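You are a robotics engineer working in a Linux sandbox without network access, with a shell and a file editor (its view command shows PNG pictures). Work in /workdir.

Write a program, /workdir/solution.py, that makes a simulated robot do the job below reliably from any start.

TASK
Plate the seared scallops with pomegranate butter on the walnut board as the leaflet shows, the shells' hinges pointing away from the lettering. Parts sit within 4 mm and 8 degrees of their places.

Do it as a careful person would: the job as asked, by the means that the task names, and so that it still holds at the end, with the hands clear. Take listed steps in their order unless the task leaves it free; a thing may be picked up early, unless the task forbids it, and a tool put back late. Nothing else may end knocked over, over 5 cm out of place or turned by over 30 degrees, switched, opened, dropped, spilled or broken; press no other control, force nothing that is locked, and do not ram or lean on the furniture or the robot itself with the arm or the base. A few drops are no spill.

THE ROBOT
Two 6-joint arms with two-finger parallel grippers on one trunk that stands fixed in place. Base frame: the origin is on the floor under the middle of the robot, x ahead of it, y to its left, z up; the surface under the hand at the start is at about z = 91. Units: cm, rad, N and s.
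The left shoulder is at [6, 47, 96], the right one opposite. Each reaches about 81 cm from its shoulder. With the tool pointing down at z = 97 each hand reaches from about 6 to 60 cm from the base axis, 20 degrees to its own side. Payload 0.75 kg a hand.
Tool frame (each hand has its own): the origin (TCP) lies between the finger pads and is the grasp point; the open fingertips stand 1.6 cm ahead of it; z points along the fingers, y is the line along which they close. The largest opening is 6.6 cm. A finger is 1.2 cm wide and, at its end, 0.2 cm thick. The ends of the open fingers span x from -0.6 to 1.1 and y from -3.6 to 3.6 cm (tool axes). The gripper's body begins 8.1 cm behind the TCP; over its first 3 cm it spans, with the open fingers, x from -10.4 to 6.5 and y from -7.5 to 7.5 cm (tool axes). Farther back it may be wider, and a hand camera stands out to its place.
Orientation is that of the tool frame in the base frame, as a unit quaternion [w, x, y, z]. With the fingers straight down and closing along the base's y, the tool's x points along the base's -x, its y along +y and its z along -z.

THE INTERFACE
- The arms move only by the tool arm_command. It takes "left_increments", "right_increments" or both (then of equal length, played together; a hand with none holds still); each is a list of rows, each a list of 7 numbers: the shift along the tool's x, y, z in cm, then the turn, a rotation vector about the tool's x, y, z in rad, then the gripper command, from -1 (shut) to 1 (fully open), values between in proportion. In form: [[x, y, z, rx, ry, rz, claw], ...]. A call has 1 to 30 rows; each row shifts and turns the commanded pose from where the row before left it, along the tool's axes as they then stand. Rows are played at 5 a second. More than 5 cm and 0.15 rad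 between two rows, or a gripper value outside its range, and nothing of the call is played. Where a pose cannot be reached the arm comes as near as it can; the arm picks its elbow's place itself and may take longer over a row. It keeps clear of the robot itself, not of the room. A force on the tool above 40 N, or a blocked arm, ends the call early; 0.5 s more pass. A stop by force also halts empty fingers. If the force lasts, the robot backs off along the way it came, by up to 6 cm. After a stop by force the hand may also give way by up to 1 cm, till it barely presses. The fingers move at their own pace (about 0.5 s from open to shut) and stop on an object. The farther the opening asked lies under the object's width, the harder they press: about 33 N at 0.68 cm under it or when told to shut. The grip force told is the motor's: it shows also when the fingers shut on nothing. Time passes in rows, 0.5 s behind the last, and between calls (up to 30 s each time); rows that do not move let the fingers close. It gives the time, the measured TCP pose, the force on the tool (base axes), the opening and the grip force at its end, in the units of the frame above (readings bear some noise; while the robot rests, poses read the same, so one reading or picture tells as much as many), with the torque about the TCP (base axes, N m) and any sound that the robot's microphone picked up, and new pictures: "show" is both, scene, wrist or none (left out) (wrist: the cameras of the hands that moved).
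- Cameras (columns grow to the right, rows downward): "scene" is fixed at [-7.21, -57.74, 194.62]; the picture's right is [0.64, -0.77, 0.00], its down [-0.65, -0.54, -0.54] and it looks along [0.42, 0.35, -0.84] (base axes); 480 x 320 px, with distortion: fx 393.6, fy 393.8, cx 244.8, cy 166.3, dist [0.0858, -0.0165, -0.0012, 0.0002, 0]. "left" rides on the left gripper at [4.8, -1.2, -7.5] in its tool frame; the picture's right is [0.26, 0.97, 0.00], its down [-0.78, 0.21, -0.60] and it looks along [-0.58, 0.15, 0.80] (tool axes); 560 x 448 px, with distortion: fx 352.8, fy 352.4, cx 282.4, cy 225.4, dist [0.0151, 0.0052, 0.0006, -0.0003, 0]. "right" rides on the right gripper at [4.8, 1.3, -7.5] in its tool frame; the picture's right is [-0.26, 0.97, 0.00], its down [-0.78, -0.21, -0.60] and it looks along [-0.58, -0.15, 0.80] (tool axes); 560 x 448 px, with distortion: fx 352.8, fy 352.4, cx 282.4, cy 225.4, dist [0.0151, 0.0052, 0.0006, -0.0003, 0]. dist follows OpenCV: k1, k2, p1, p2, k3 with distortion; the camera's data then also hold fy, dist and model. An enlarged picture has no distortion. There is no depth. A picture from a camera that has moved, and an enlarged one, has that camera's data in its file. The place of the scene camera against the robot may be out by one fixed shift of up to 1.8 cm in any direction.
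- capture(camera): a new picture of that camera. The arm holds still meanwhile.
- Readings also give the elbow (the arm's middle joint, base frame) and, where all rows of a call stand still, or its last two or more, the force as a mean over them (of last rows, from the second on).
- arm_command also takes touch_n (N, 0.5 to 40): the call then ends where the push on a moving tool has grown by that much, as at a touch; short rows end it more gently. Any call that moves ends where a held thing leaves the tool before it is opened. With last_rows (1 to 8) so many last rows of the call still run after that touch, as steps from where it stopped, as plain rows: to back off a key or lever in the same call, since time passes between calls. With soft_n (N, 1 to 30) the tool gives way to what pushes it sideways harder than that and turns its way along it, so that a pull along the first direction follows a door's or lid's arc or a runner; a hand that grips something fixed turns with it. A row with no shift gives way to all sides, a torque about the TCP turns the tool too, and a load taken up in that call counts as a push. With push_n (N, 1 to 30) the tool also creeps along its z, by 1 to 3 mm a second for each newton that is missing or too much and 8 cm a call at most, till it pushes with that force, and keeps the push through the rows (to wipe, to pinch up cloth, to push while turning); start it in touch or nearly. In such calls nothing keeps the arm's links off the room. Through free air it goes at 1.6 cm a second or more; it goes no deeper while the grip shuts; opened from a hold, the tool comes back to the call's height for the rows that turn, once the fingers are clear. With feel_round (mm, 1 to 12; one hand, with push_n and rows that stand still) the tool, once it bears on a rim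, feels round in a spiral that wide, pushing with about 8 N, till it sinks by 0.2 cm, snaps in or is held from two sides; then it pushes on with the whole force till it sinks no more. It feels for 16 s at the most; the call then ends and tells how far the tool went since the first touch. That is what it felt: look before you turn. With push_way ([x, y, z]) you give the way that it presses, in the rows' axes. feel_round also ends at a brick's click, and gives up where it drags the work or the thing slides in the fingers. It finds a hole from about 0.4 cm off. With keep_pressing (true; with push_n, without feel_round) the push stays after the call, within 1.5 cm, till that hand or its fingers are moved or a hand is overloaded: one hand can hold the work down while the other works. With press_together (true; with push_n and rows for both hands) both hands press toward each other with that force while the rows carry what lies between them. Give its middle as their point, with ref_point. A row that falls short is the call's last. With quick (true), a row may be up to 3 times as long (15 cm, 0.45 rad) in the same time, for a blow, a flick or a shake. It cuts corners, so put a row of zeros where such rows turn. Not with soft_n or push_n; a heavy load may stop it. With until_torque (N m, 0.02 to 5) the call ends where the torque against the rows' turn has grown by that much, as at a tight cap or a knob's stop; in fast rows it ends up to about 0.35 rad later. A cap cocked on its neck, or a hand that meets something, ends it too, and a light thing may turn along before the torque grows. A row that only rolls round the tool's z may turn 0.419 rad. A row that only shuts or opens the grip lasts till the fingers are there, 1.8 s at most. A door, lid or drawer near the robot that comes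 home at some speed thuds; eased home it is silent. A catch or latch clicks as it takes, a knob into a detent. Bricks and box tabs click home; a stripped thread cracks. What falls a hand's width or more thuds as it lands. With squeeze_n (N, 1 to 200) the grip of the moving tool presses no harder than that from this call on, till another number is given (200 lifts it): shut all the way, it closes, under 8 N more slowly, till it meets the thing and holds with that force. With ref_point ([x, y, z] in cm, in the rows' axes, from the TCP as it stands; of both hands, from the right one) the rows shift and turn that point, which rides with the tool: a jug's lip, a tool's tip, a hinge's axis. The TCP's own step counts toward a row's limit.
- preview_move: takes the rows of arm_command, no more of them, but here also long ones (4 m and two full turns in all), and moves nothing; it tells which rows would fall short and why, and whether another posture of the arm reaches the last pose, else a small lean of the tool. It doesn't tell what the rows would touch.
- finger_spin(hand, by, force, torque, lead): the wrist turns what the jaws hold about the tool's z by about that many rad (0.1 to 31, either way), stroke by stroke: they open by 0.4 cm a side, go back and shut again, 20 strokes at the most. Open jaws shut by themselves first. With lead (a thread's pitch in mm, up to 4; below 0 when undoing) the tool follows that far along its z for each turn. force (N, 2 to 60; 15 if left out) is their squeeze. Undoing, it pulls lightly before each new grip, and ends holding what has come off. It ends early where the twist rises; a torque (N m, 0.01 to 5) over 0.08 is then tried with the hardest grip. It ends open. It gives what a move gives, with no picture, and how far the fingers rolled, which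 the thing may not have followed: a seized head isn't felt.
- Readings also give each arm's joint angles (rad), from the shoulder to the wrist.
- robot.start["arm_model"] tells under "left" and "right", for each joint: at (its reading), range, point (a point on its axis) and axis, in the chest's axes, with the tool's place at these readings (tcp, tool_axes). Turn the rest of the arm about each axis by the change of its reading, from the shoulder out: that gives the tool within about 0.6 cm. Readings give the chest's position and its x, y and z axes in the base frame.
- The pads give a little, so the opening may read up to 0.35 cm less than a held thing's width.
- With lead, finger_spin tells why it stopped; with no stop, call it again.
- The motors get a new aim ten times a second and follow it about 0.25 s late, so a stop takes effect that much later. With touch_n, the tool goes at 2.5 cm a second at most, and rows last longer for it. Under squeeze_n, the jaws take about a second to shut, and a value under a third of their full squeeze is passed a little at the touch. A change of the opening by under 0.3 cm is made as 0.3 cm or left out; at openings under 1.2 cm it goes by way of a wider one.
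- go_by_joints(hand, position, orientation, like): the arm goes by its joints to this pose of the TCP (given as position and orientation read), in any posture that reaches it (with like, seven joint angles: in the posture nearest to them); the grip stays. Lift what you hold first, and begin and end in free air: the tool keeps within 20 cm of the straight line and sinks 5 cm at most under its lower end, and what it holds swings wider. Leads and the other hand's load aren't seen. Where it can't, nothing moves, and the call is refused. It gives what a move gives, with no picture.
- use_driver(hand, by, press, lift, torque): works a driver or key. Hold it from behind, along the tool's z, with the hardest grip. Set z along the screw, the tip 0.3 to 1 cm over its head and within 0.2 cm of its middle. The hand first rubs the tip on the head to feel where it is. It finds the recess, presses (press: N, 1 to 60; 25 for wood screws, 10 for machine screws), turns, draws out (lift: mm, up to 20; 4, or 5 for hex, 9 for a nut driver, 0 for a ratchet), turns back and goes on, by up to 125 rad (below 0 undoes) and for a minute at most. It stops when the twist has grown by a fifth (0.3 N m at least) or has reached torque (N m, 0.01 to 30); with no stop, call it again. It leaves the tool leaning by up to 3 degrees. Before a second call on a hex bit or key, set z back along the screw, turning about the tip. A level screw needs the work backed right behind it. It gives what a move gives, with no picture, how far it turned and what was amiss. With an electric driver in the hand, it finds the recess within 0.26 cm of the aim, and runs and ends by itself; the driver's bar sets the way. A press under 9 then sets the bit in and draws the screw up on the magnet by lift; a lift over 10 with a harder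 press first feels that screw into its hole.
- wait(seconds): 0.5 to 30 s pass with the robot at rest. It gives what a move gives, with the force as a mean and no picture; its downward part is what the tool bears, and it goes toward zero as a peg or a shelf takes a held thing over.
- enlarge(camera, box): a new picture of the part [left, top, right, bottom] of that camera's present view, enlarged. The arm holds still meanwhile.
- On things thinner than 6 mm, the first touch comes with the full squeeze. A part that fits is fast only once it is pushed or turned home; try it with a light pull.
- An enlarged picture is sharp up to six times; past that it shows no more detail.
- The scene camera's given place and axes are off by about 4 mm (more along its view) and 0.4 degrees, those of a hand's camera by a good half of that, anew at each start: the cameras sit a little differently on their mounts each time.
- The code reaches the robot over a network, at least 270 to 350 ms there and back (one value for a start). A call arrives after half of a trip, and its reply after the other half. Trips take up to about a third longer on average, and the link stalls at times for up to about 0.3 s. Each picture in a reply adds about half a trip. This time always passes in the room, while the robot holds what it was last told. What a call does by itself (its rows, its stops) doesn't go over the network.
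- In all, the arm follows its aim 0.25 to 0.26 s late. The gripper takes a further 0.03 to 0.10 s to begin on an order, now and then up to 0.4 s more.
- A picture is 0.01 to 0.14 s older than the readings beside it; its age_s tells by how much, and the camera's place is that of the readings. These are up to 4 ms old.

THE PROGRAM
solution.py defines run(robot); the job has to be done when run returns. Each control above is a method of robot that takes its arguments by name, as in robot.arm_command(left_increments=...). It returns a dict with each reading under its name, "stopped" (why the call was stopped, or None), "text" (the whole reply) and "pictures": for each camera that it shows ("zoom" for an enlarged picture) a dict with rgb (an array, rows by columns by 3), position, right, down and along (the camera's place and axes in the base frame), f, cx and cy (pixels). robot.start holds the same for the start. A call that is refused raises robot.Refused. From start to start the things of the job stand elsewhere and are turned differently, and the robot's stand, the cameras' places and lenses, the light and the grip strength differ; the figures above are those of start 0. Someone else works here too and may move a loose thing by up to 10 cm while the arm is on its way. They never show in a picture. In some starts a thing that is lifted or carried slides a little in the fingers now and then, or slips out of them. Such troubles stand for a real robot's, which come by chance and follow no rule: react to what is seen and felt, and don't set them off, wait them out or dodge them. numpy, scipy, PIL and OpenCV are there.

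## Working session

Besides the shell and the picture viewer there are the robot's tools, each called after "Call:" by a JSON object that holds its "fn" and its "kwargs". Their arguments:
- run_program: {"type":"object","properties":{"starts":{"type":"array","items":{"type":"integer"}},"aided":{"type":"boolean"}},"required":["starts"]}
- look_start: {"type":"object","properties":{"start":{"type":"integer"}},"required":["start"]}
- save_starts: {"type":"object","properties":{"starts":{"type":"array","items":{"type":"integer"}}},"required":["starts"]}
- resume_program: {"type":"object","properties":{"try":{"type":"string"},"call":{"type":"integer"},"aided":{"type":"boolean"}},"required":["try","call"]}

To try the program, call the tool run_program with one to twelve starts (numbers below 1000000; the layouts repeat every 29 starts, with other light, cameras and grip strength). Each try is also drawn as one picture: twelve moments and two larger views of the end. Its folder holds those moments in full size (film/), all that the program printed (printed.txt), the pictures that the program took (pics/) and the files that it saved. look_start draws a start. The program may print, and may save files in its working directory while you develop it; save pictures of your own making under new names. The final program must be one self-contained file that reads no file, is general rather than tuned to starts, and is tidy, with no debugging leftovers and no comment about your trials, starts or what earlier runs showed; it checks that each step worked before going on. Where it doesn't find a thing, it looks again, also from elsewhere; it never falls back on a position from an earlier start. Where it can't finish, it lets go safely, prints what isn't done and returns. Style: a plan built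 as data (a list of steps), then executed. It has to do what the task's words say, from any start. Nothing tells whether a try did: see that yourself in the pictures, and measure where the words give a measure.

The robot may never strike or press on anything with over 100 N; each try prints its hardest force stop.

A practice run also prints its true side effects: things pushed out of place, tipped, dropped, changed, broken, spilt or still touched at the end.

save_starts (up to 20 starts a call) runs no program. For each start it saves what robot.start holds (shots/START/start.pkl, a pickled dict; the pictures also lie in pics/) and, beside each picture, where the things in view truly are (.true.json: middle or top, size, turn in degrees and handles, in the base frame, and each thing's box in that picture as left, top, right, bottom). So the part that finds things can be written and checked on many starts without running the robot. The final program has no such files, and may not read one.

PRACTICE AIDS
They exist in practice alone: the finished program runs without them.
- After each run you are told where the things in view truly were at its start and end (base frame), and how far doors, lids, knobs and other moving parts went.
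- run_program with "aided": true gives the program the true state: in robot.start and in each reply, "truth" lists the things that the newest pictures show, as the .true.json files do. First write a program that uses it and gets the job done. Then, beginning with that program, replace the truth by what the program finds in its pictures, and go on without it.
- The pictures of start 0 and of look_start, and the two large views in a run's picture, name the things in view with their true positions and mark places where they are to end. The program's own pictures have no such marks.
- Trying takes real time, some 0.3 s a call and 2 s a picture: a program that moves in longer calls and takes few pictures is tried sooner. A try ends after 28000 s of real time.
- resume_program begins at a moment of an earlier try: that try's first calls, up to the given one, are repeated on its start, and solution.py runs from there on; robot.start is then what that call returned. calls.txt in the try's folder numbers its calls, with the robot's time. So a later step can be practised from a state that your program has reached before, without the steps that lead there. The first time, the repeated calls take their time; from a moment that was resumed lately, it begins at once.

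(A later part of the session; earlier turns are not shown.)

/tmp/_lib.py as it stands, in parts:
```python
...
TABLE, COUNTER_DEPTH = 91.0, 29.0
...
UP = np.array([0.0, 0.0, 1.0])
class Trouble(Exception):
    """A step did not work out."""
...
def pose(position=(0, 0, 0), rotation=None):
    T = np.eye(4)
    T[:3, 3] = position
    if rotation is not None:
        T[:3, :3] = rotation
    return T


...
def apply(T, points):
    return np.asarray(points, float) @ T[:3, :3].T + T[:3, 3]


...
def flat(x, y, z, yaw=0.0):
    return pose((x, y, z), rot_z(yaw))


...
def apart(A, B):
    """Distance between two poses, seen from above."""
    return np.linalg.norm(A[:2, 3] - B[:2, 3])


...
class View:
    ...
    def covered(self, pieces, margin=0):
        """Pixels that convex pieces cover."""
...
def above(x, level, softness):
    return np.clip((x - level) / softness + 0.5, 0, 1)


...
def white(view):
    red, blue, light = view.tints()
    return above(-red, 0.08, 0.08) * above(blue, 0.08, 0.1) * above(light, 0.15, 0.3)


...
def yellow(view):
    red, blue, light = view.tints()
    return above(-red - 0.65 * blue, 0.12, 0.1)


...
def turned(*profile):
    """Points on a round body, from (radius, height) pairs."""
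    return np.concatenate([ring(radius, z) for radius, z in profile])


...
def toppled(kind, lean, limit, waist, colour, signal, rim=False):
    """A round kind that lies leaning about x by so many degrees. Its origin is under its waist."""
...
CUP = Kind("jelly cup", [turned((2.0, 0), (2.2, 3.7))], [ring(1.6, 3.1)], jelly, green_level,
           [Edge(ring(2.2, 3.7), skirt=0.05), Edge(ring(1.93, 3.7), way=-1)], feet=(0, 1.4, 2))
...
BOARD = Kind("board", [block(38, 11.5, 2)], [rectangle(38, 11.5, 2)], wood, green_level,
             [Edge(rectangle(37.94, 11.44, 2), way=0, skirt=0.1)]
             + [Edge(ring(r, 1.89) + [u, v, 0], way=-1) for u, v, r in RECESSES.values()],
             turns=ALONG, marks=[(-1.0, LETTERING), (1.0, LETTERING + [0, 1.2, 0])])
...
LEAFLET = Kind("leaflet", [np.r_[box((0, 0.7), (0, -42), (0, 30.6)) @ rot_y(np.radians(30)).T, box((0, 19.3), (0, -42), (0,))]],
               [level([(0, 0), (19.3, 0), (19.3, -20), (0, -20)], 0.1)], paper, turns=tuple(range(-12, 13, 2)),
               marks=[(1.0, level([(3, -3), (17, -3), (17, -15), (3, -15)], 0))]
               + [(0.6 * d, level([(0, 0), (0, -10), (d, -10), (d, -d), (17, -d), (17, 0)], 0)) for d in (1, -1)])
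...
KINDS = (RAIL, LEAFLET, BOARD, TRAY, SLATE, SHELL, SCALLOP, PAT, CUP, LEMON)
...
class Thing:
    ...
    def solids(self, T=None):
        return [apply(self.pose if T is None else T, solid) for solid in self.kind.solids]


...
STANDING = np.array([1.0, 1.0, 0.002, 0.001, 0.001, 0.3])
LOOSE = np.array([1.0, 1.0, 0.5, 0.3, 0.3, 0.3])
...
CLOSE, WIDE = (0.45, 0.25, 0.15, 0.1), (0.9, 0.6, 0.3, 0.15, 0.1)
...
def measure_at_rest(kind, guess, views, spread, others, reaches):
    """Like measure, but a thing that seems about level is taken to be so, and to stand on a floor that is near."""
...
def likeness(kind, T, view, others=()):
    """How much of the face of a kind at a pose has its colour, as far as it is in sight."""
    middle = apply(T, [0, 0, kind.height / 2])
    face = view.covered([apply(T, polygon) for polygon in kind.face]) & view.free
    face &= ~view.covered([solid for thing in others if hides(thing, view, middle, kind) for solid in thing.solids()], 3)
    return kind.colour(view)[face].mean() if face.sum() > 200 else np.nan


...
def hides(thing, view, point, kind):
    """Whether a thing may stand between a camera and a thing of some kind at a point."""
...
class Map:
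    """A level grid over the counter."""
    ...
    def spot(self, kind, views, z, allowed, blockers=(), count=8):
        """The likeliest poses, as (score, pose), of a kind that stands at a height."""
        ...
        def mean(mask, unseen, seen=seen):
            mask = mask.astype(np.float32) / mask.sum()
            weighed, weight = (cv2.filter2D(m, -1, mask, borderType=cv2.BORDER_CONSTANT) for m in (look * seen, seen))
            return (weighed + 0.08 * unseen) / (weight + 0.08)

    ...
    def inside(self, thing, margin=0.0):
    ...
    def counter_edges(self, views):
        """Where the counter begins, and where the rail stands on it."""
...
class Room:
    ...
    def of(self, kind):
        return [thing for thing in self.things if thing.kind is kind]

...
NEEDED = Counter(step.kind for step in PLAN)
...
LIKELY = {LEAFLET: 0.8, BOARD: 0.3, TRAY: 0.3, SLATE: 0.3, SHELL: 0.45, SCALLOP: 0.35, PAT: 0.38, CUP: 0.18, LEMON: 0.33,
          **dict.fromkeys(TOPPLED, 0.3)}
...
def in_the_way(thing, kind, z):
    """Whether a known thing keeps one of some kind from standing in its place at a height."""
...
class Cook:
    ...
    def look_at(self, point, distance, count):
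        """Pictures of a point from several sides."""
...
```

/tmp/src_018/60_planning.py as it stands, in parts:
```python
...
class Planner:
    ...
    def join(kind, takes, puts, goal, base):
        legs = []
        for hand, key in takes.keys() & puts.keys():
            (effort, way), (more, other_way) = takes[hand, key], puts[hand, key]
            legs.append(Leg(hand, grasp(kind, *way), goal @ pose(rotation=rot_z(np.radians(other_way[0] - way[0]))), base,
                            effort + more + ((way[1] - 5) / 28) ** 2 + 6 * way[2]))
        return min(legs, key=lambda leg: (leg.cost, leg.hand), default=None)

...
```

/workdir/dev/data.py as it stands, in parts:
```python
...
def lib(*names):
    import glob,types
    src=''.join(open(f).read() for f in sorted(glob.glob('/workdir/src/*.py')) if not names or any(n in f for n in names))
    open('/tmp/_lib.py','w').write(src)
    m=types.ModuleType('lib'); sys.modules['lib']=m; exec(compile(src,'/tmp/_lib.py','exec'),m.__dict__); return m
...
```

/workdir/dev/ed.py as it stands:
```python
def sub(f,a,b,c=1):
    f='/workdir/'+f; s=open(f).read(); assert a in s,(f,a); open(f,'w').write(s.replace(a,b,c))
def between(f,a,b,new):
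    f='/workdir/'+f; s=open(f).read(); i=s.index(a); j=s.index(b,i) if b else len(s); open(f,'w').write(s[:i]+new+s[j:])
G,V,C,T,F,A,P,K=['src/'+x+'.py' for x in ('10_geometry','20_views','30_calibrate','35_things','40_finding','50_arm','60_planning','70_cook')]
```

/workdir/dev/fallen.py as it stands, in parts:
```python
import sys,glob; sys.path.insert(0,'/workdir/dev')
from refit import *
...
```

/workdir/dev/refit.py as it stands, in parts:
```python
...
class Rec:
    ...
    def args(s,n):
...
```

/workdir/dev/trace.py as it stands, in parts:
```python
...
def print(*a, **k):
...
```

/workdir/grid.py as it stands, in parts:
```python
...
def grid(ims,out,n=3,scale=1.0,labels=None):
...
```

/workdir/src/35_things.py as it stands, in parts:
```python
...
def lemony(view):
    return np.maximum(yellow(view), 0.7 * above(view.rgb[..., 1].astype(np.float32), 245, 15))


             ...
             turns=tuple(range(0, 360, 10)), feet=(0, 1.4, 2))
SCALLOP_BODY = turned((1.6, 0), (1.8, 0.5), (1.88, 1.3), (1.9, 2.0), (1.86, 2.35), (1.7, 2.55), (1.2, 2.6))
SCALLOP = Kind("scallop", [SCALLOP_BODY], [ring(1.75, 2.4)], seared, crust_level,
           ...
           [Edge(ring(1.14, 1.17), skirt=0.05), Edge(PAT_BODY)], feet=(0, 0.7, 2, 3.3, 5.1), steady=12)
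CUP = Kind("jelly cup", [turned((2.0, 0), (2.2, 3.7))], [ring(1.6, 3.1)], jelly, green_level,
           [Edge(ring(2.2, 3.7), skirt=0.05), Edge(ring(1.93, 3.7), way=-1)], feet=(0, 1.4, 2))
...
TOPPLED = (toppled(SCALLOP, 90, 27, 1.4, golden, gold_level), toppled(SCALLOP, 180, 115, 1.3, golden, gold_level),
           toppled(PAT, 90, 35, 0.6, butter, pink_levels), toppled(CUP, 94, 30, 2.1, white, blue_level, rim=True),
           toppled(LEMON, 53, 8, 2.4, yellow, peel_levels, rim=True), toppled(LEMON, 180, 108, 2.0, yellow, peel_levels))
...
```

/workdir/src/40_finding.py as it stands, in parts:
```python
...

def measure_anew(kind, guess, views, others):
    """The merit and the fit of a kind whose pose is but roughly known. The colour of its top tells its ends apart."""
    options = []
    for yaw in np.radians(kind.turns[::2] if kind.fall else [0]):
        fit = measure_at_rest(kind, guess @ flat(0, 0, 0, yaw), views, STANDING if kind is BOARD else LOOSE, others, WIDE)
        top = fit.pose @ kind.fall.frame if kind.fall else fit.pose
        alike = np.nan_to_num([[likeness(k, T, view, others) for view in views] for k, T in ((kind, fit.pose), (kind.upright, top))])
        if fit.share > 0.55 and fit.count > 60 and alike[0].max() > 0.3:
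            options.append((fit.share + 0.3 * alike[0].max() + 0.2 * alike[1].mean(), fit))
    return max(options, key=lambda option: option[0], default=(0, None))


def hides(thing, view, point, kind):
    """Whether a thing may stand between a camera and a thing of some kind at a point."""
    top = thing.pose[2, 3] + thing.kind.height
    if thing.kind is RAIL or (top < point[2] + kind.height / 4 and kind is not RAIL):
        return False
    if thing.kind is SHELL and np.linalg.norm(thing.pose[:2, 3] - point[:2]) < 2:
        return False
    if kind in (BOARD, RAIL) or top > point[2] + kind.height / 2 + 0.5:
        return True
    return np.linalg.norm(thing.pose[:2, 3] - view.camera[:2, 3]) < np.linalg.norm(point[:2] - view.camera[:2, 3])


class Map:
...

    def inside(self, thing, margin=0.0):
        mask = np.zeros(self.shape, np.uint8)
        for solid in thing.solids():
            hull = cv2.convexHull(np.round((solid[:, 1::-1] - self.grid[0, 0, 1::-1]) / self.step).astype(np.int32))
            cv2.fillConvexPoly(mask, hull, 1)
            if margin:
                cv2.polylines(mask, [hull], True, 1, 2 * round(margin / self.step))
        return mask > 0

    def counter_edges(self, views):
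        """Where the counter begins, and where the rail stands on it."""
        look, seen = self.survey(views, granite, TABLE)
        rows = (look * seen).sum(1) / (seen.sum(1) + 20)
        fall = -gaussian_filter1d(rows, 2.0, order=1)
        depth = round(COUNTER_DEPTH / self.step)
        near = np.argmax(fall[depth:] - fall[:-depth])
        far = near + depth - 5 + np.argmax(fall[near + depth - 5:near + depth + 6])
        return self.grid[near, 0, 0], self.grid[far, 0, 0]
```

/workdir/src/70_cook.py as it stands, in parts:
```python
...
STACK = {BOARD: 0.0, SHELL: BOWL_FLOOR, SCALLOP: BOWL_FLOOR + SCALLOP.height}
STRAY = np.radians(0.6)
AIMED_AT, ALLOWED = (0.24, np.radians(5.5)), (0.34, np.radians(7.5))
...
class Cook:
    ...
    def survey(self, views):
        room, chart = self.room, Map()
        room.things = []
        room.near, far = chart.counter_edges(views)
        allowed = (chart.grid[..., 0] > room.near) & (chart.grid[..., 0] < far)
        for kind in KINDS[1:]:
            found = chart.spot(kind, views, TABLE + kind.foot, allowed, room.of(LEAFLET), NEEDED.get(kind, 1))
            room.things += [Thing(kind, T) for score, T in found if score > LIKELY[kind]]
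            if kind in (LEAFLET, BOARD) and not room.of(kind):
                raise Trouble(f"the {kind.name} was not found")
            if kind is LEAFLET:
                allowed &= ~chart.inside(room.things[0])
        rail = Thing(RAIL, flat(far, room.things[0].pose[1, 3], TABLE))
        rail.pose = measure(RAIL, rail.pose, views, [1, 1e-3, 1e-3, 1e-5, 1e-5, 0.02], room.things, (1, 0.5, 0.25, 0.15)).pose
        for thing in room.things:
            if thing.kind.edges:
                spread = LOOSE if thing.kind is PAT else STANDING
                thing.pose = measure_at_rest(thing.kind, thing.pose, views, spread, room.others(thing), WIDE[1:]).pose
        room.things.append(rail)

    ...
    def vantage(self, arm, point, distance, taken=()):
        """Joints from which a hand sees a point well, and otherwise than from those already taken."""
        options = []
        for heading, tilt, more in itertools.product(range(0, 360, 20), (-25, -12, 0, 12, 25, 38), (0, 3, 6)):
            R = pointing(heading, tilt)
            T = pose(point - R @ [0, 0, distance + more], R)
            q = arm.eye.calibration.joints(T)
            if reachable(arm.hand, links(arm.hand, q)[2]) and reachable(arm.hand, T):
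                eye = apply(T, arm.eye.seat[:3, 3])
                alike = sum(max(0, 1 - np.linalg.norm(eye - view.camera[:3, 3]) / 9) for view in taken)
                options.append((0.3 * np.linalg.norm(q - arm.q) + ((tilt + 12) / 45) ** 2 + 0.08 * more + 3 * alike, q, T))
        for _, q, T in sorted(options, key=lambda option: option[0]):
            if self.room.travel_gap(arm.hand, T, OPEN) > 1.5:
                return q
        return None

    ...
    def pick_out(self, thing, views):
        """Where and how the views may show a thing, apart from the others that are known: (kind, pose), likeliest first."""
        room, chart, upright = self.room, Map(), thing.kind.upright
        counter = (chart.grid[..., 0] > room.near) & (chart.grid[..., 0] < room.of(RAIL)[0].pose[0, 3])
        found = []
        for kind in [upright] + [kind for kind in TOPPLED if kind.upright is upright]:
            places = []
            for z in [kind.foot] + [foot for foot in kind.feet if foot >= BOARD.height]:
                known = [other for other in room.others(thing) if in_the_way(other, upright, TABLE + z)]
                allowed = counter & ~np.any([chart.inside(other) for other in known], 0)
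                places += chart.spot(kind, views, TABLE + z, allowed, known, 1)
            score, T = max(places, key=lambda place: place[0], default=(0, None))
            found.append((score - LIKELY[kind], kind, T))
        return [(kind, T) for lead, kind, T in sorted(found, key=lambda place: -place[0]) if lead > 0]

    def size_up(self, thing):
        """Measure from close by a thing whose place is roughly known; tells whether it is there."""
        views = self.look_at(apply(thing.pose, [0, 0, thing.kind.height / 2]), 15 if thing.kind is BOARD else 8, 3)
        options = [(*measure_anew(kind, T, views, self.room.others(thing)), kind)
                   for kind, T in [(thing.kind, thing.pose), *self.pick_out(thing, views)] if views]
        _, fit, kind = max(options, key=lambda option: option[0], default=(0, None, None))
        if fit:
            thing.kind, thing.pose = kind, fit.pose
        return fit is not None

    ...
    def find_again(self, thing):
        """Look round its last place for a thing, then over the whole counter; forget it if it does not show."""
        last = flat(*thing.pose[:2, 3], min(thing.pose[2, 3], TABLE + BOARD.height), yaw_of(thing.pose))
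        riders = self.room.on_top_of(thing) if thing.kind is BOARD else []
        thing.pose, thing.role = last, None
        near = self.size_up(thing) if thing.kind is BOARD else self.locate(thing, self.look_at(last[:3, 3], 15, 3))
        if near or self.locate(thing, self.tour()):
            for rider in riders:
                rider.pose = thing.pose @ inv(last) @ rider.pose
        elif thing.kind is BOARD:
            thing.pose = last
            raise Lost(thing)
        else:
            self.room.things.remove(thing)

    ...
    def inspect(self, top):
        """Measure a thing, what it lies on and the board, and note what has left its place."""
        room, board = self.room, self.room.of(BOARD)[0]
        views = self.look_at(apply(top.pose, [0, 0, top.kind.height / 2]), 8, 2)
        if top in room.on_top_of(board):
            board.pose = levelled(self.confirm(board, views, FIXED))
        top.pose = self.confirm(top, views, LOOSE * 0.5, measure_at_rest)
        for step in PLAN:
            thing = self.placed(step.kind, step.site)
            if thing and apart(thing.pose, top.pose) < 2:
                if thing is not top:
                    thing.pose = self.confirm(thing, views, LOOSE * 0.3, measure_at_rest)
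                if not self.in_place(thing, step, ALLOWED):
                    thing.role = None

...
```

View /tmp/a.png

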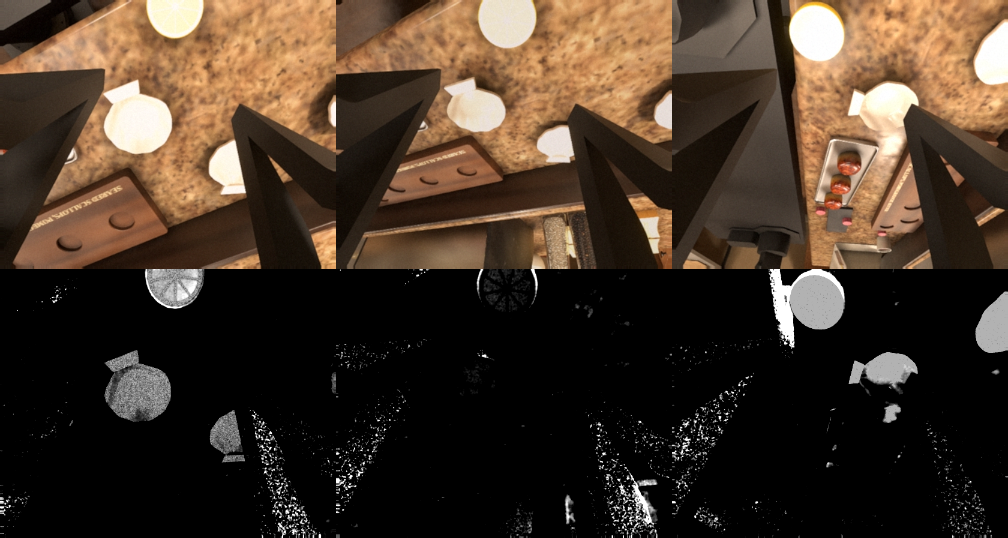

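```bash
cd /workdir/dev && python3 - <<'E'
from ed import *
between(F,'def measure_anew','def hides(','''def top_showing(kind, T, views):
    """How much more the colour of its top shows at that end of a toppled thing than at the other."""
    body, colour = kind.upright.solids[0], kind.upright.colour
    ends = [apply(T @ kind.fall.frame, body * [1, 1, 0.3] + UP * share * kind.upright.height) for share in (0.7, 0)]
    leads = []
    for view in views:
        top, bottom = (view.covered([end]) & view.free for end in ends)
        if min((top & ~bottom).sum(), (bottom & ~top).sum()) > 200:
            leads.append(colour(view)[top & ~bottom].mean() - colour(view)[bottom & ~top].mean())
    return np.mean(leads or [0])


def measure_anew(kind, guess, views, others):
    """The merit and the fit of a kind whose pose is but roughly known."""
    options = []
    for yaw in np.radians(kind.turns if kind.fall else [0]):
        spread = STANDING if kind is BOARD else LOOSE * [1, 1, 1, 0.2, 0.2, 1] if kind.fall else LOOSE
        fit = measure_at_rest(kind, guess @ flat(0, 0, 0, yaw), views, spread, others, WIDE)
        alike = np.nan_to_num([likeness(kind, fit.pose, view, others) for view in views]).max()
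        if fit.share > 0.5 and fit.count > 60 and fit.share + alike > 0.95:
            lead = top_showing(kind, fit.pose, views) if kind.fall and not kind.round else 0.15
            options.append((fit.share + 0.3 * alike + 0.6 * lead, fit))
    return max(options, key=lambda option: option[0], default=(0, None))


''')
sub(T,'white, blue_level, rim=True)','white, blue_level)')
sub(T,'''    return np.maximum(yellow(view), 0.7 * above(view.rgb[..., 1].astype(np.float32), 245, 15))''','''    """Yellow, or washed out by glare."""
    return np.maximum(yellow(view), 0.6 * white(view))''')
sub(K,'''            T = pose(point - R @ [0, 0, distance + more], R)''','''            T = pose(point - R @ [0.6 * (NEAR - distance), 0, distance + more], R)''')
sub(K,'15 if thing.kind is BOARD else 8, 3)','FAR if thing.kind is BOARD else NEAR, 3)')
sub(K,'self.look_at(last[:3, 3], 15, 3)','self.look_at(last[:3, 3], FAR, 3)')
sub(K,'top.kind.height / 2]), 8, 2)','top.kind.height / 2]), NEAR, 2)')
sub(K,'STRAY = np','NEAR, FAR = 8.0, 15.0\nSTRAY = np')
between(K,'        for kind in KINDS[1:]:','        rail = Thing','''        for kind in KINDS[1:]:
            known = [thing for thing in room.things if in_the_way(thing, kind, TABLE + kind.foot)]
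            found = chart.spot(kind, views, TABLE + kind.foot, allowed & ~chart.inside(known), known, NEEDED.get(kind, 1))
            room.things += [Thing(kind, T) for score, T in found if score > LIKELY[kind]]
            if kind in (LEAFLET, BOARD) and not room.of(kind):
                raise Trouble(f"the {kind.name} was not found")
''')
sub(K,'''                allowed = counter & ~np.any([chart.inside(other) for other in known], 0)
                places += chart.spot(kind, views, TABLE + z, allowed, known, 1)
''','''                places += chart.spot(kind, views, TABLE + z, counter & ~chart.inside(known), known, 1)
''')
between(F,'    def inside(self','    def counter_edges','''    def inside(self, things):
        mask = np.zeros(self.shape, np.uint8)
        for solid in (solid for thing in things for solid in thing.solids()):
            cells = np.round((solid[:, 1::-1] - self.grid[0, 0, 1::-1]) / self.step).astype(np.int32)
            cv2.fillConvexPoly(mask, cv2.convexHull(cells), 1)
        return mask > 0

''')
E
cd .. && python3 dev/fall_eval.py 'runs/024_*'; cat dev/resurvey.py
```

```text
024_start13 lemon half tilt 0 far: [('lemo', np.float64(1.3))]
     lemon half           merit 1.31 share 0.95 n 201 tilt 0 lean 0 err [-0.44 -0.07  0.  ] 6
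     lemon half           merit 1.31 share 0.95 n 201 tilt 0 lean 0 err [-0.44 -0.07  0.  ] 6
     toppled lemon half   merit 1.13 share 0.71 n 434 tilt 41 lean 12 err [-0.55  0.13  0.23] 6
024_start13 jelly cup tilt 86 far: [('topp', np.float64(0.4))]
     toppled jelly cup    merit 0.89 share 0.59 n 276 tilt 0 lean 94 err [-0.31  0.05 -0.22] 5
     toppled jelly cup    merit 0.89 share 0.59 n 276 tilt 0 lean 94 err [-0.31  0.05 -0.22] 5
024_start13 scallop tilt 180 far: [('topp', np.float64(1.2)), ('topp', np.float64(1.0))]
     toppled scallop      merit 0.80 share 0.54 n 197 tilt 0 lean 90 err [-0.44  0.1   0.6 ] 8
     toppled scallop      merit 0.85 share 0.58 n 206 tilt 0 lean 90 err [-0.4  -0.09  0.27] 8
     toppled scallop      merit 0.99 share 0.63 n 178 tilt 0 lean 180 err [-0.45 -0.14  0.4 ] 8
024_start13 butter pat tilt 90 far: [('topp', np.float64(0.4)), ('butt', np.float64(0.4))]
     toppled butter pat   merit 1.23 share 0.85 n 105 tilt 0 lean 90 err [-0.29  0.03 -0.04] 10
     toppled butter pat   merit 1.23 share 0.85 n 105 tilt 0 lean 90 err [-0.29  0.03 -0.04] 10
024_start19 butter pat tilt 90 far: [('topp', np.float64(0.7)), ('butt', np.float64(0.9))]
     toppled butter pat   merit 1.09 share 0.70 n 105 tilt 0 lean 90 err [ 0.64 -0.45 -0.04] 10
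     toppled butter pat   merit 1.09 share 0.70 n 105 tilt 0 lean 90 err [ 0.64 -0.45 -0.04] 10
024_start19 scallop tilt 90 far: [('topp', np.float64(0.8)), ('topp', np.float64(0.9))]
     toppled scallop      merit 1.25 share 0.67 n 206 tilt 0 lean 90 err [ 0.55 -0.59 -0.  ] 7
     toppled scallop      merit 1.25 share 0.68 n 206 tilt 0 lean 90 err [ 0.55 -0.59 -0.  ] 7
024_start3 lemon half tilt 53 far: [('lemo', np.float64(0.5)), ('topp', np.float64(0.4)), ('topp', np.float64(0.3))]
     toppled lemon half   merit 0.95 share 0.57 n 119 tilt 0 lean 180 err [-0.08 -0.16  0.57] 6
     toppled lemon half   merit 1.36 share 0.92 n 449 tilt 0 lean 53 err [ 0.33 -0.24 -0.04] 6
024_start3 scallop tilt 90 far: [('topp', np.float64(0.5)), ('topp', np.float64(15.9))]
     toppled scallop      merit 1.19 share 0.67 n 206 tilt 0 lean 90 err [ 0.52 -0.11 -0.  ] 5
024_start3 butter pat tilt 90 far: [('topp', np.float64(0.5)), ('butt', np.float64(0.5))]
     toppled butter pat   merit 1.17 share 0.81 n 105 tilt 0 lean 90 err [ 0.53 -0.15 -0.04] 8
     toppled butter pat   merit 1.17 share 0.81 n 105 tilt 0 lean 90 err [ 0.53 -0.15 -0.04] 8
     butter pat           merit 0.88 share 0.51 n 231 tilt 46 lean 46 err [ 0.8  -0.25 -0.09] 8
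024_start3 butter pat tilt 90 far: [('topp', np.float64(0.7)), ('butt', np.float64(0.7))]
     toppled butter pat   merit 1.20 share 0.81 n 105 tilt 0 lean 90 err [ 0.65 -0.07 -0.04] 8
     toppled butter pat   merit 1.24 share 0.85 n 105 tilt 0 lean 90 err [ 0.65 -0.07 -0.04] 8
024_start8 scallop tilt 90 far: [('topp', np.float64(0.2)), ('topp', np.float64(0.1))]
     toppled scallop      merit 1.36 share 0.71 n 196 tilt 0 lean 90 err [-0.06 -0.17  0.  ] 7
     toppled scallop      merit 1.36 share 0.71 n 196 tilt 0 lean 90 err [-0.06 -0.17  0.  ] 7
024_start8 butter pat tilt 90 far: [('topp', np.float64(0.2)), ('butt', np.float64(0.3))]
     toppled butter pat   merit 1.22 share 0.78 n 105 tilt 0 lean 90 err [-0.06 -0.19 -0.04] 9
     toppled butter pat   merit 1.22 share 0.78 n 105 tilt 0 lean 90 err [-0.06 -0.19 -0.04] 9
024_start8 scallop tilt 90 far: [('topp', np.float64(0.1)), ('topp', np.float64(0.1))]
     toppled scallop      merit 1.03 share 0.50 n 202 tilt 0 lean 90 err [-0.11 -0.16 -0.  ] 7
     toppled scallop      merit 1.03 share 0.50 n 202 tilt 0 lean 90 err [-0.11 -0.16 -0.  ] 7
024_start8 butter pat tilt 90 far: [('topp', np.float64(0.4)), ('butt', np.float64(0.6))]
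     toppled butter pat   merit 1.17 share 0.82 n 105 tilt 0 lean 90 err [-0.33 -0.32 -0.04] 9
     toppled butter pat   merit 1.17 share 0.82 n 105 tilt 0 lean 90 err [-0.33 -0.32 -0.04] 9
import sys; sys.path.insert(0,'/workdir/dev')
from refit import *
S=lib('10_','20_','30_','35_','40_','50_','60_')
for run in sys.argv[1:]:
    r=Rec(S,run); views=r.args(1)[2]; chart=S.Map(); near,far=chart.counter_edges(views); allowed=(chart.grid[...,0]>near)&(chart.grid[...,0]<far); bl=[]; out=run[-7:]+' '
    for kind in S.KINDS[1:]:
        n={'shell':3,'scallop':3,'butter pat':3}.get(kind.name,1)
        f=chart.spot(kind,views,91+kind.foot,allowed,bl,n+1); out+=kind.name[:4]+' '+' '.join('%.2f'%s for s,T in f[:n])+'|'+' '.join('%.2f'%s for s,T in f[n:])+'  '
        if kind is S.LEAFLET: bl=[S.Thing(kind,f[0][1])]; allowed&=~chart.inside(bl[0]); out+='(%.1f %.1f %.0f) '%(*f[0][1][:2,3],np.degrees(S.yaw_of(f[0][1])))
    print(out)
```

View /tmp/a.png

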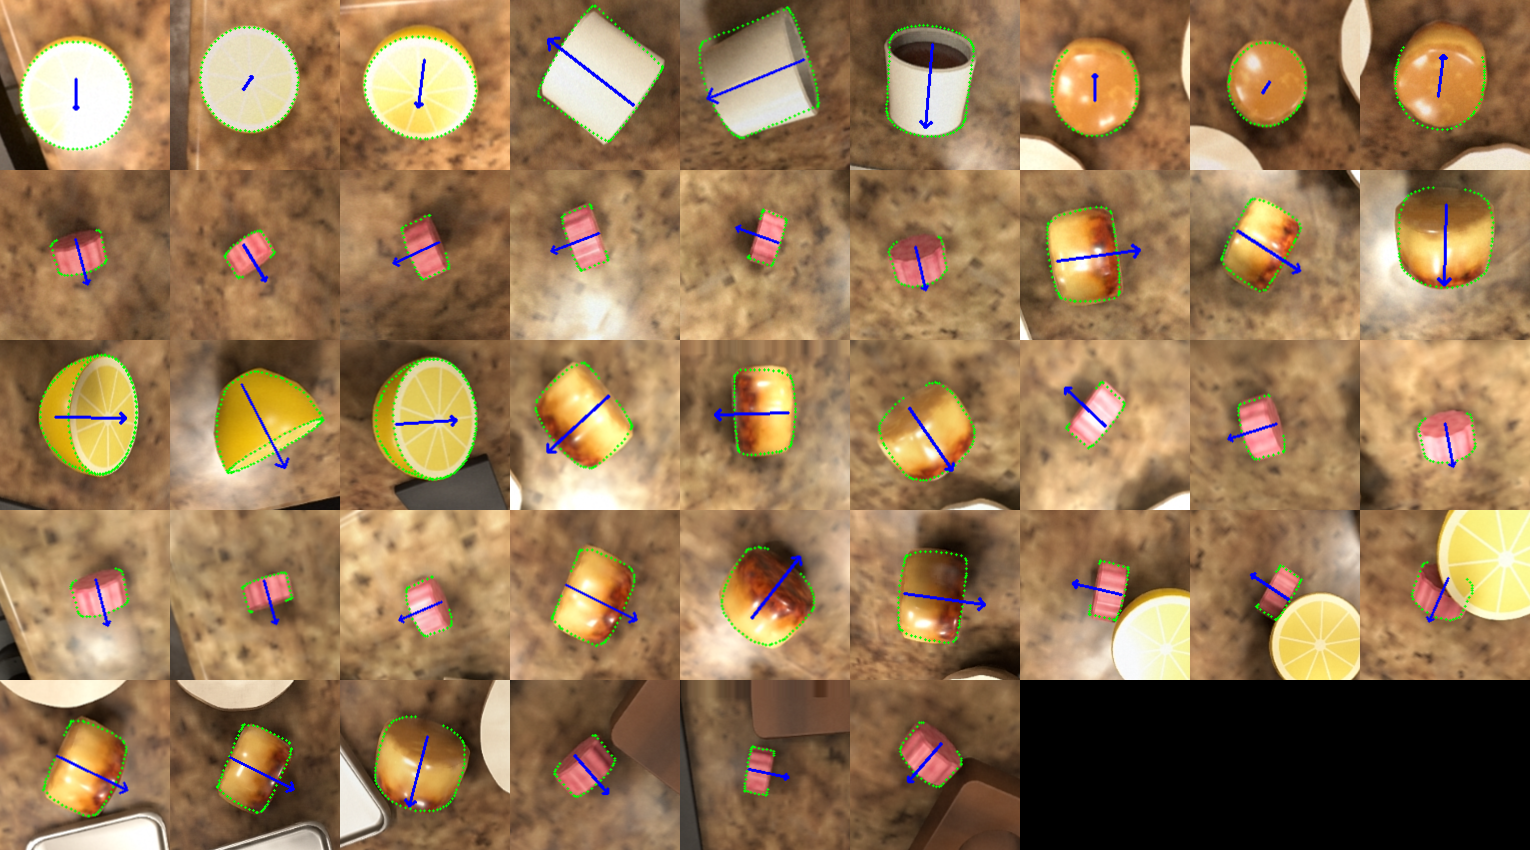

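```bash
cd /workdir/dev && python3 - <<'E'
from ed import *
sub(T,'toppled(CUP, 94,','toppled(CUP, 86,')
sub(T,'turned((2.0, 0), (2.2, 3.7))','turned((1.92, 0), (2.2, 3.7))')
sub(T,'turned((1.6, 0), (1.8, 0.5), (1.88, 1.3)','turned((1.65, 0), (1.85, 0.25), (1.9, 1.3)')
E
cd .. && python3 dev/fall_eval.py 'runs/024_*' | grep -A3 "cup tilt\|scallop tilt" | grep -v "pat"; cat > dev/resurvey.py <<'E'
import sys; sys.path.insert(0,'/workdir/dev')
from refit import *
S=lib()
for run in sys.argv[1:]:
    r=Rec(S,run); views=r.args(1)[2]; chart=S.Map(); near,far=chart.counter_edges(views); allowed=(chart.grid[...,0]>near)&(chart.grid[...,0]<far); things=[]; out=run[-7:]+' '
    for kind in S.KINDS[1:]:
        n=S.NEEDED.get(kind,1); known=[t for t in things if S.in_the_way(t,kind,91+kind.foot)]
        f=chart.spot(kind,views,91+kind.foot,allowed&~chart.inside(known),known,n+1); out+=kind.name[:4]+' '+' '.join('%.2f'%s for s,T in f[n-1:n])+'|'+' '.join('%.2f'%s for s,T in f[n:])+'  '
        things+=[S.Thing(kind,T) for s,T in f[:n]]
    old=[f for f in r.F.values() if f['who']=='survey' and f['kind'] not in ('rail','board')]
    print(out,'worst',max(round(min(S.apart(f['pose'],t.pose) for t in things if t.kind.name==f['kind']),1) for f in old),flush=True)
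E
ls -d runs/02[123]_* | grep -v "022_start4[123]" | xargs -n 11 -P 2 python3 dev/resurvey.py
```

```text
024_start13 jelly cup tilt 86 far: [('topp', np.float64(0.4))]
     toppled jelly cup    merit 1.19 share 0.88 n 250 tilt 0 lean 86 err [-0.33 -0.01 -0.03] 5
     toppled jelly cup    merit 1.19 share 0.88 n 250 tilt 0 lean 86 err [-0.33 -0.01 -0.03] 5
024_start13 scallop tilt 180 far: [('topp', np.float64(1.2)), ('topp', np.float64(1.0))]
     toppled scallop      merit 0.79 share 0.52 n 201 tilt 0 lean 90 err [-0.41 -0.1   0.23] 8
     toppled scallop      merit 0.81 share 0.55 n 207 tilt 0 lean 90 err [-0.42 -0.08  0.26] 8
     toppled scallop      merit 1.12 share 0.76 n 180 tilt 0 lean 180 err [-0.42 -0.15  0.  ] 8
--
024_start19 scallop tilt 90 far: [('topp', np.float64(0.8)), ('topp', np.float64(0.9))]
     toppled scallop      merit 1.31 share 0.75 n 209 tilt 0 lean 90 err [ 0.55 -0.57 -0.  ] 8
     toppled scallop      merit 1.32 share 0.76 n 209 tilt 0 lean 90 err [ 0.55 -0.57 -0.  ] 8
024_start3 lemon half tilt 53 far: [('lemo', np.float64(0.5)), ('topp', np.float64(0.4)), ('topp', np.float64(0.3))]
--
024_start3 scallop tilt 90 far: [('topp', np.float64(0.5)), ('topp', np.float64(15.9))]
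     toppled scallop      merit 1.19 share 0.67 n 207 tilt 0 lean 90 err [ 0.53 -0.1  -0.  ] 6
--
024_start8 scallop tilt 90 far: [('topp', np.float64(0.2)), ('topp', np.float64(0.1))]
     toppled scallop      merit 1.44 share 0.79 n 199 tilt 0 lean 90 err [-0.06 -0.18 -0.  ] 7
     toppled scallop      merit 1.44 share 0.79 n 199 tilt 0 lean 90 err [-0.06 -0.18 -0.  ] 7
--
024_start8 scallop tilt 90 far: [('topp', np.float64(0.3)), ('topp', np.float64(0.1))]
     toppled scallop      merit 1.09 share 0.57 n 204 tilt 0 lean 90 err [-0.11 -0.19 -0.  ] 8
     toppled scallop      merit 1.09 share 0.57 n 204 tilt 0 lean 90 err [-0.11 -0.18 -0.  ] 8
start45 leaf 1.38|1.13  boar 1.40|1.04  tray 0.74|0.45  slat 0.75|0.44  shel 0.71|0.26  scal 0.67|  butt 0.69|0.15  jell 0.57|  lemo 0.57|0.21   worst 0.4
start31 leaf 1.28|1.09  boar 1.29|0.98  tray 0.67|0.44  slat 0.80|0.45  shel 0.74|0.19  scal 0.65|0.25  butt 0.67|  jell 0.58|  lemo 0.56|0.15   worst 0.4
start90 leaf 1.29|1.09  boar 1.19|0.88  tray 0.71|0.45  slat 0.75|0.42  shel 0.76|0.22  scal 0.68|  butt 0.69|0.11  jell 0.63|  lemo 0.51|0.16   worst 0.4
start61 leaf 1.34|1.11  boar 1.15|0.85  tray 0.72|0.46  slat 0.75|0.41  shel 0.77|0.19  scal 0.65|0.22  butt 0.67|  jell 0.63|  lemo 0.50|0.15   worst 0.5
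start65 leaf 1.31|1.15  boar 1.39|1.02  tray 0.74|0.42  slat 0.75|0.45  shel 0.71|0.33  scal 0.66|0.19  butt 0.68|  jell 0.26|  lemo 0.72|0.16   worst 0.5
start41 leaf 1.25|1.15  boar 1.17|0.85  tray 0.68|0.39  slat 0.74|0.40  shel 0.79|0.19  scal 0.67|0.10  butt 0.66|  jell 0.61|  lemo 0.45|0.26   worst 0.6
start42 leaf 1.33|1.09  boar 1.34|0.99  tray 0.74|0.43  slat 0.75|0.41  shel 0.79|0.28  scal 0.68|0.15  butt 0.71|  jell 0.77|  lemo 0.70|0.18   worst 0.4
start69 leaf 1.59|1.27  boar 1.18|0.89  tray 0.72|0.47  slat 0.75|0.40  shel 0.80|0.23  scal 0.67|0.11  butt 0.68|0.11  jell 0.63|  lemo 0.62|0.15   worst 0.5
start43 leaf 1.51|1.11  boar 1.19|0.99  tray 0.71|0.42  slat 0.76|0.41  shel 0.76|0.18  scal 0.68|0.29  butt 0.70|  jell 0.72|  lemo 0.63|0.14   worst 0.4
start33 leaf 1.35|1.11  boar 1.22|0.91  tray 0.69|0.44  slat 0.77|0.44  shel 0.77|0.17  scal 0.65|0.13  butt 0.69|0.12  jell 0.68|  lemo 0.62|0.13   worst 0.4
start46 leaf 1.28|1.14  boar 1.12|0.86  tray 0.63|0.38  slat 0.79|0.44  shel 0.80|0.17  scal 0.64|0.20  butt 0.69|  jell 0.52|  lemo 0.51|0.14   worst 0.5
start34 leaf 1.35|1.20  boar 1.30|0.95  tray 0.73|0.45  slat 0.81|0.45  shel 0.76|0.17  scal 0.68|0.14  butt 0.68|  jell 0.71|  lemo 0.66|0.18   worst 0.5
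start47 leaf 1.27|1.18  boar 1.35|1.00  tray 0.71|0.46  slat 0.74|0.39  shel 0.81|0.30  scal 0.64|0.11  butt 0.69|0.12  jell 0.74|  lemo 0.47|0.16   worst 0.4
start35 leaf 1.33|1.13  boar 1.31|0.95  tray 0.74|0.46  slat 0.72|0.44  shel 0.72|0.26  scal 0.67|0.10  butt 0.70|  jell 0.76|  lemo 0.68|0.21   worst 0.3
start37 leaf 1.36|1.13  boar 1.35|0.98  tray 0.74|0.45  slat 0.78|0.45  shel 0.76|0.26  scal 0.66|0.10  butt 0.69|  jell 0.76|  lemo 0.71|0.18   worst 0.5
start48 leaf 1.25|1.11  boar 1.21|0.89  tray 0.74|0.46  slat 0.81|0.45  shel 0.79|0.19  scal 0.68|  butt 0.68|  jell 0.71|  lemo 0.52|0.16   worst 0.4
start38 leaf 1.33|1.17  boar 1.30|0.95  tray 0.72|0.44  slat 0.80|0.44  shel 0.76|0.24  scal 0.63|0.15  butt 0.68|0.12  jell 0.67|  lemo 0.63|0.16   worst 0.3
start50 leaf 1.41|1.21  boar 1.37|1.00  tray 0.70|0.46  slat 0.79|0.44  shel 0.74|0.33  scal 0.66|0.12  butt 0.69|0.11  jell 0.61|  lemo 0.62|0.16   worst 0.3
start39 leaf 1.34|1.14  boar 1.30|0.94  tray 0.73|0.44  slat 0.79|0.43  shel 0.74|0.18  scal 0.64|0.25  butt 0.70|  jell 0.73|  lemo 0.55|0.13   worst 0.4
start51 leaf 1.25|1.06  boar 1.31|0.96  tray 0.73|0.45  slat 0.75|0.47  shel 0.80|0.21  scal 0.68|0.24  butt 0.67|  jell 0.66|  lemo 0.55|0.18   worst 0.4
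start44 leaf 1.42|1.11  boar 1.27|0.99  tray 0.70|0.44  slat 0.77|0.43  shel 0.78|0.17  scal 0.66|0.16  butt 0.69|  jell 0.67|  lemo 0.63|0.15   worst 0.5
```

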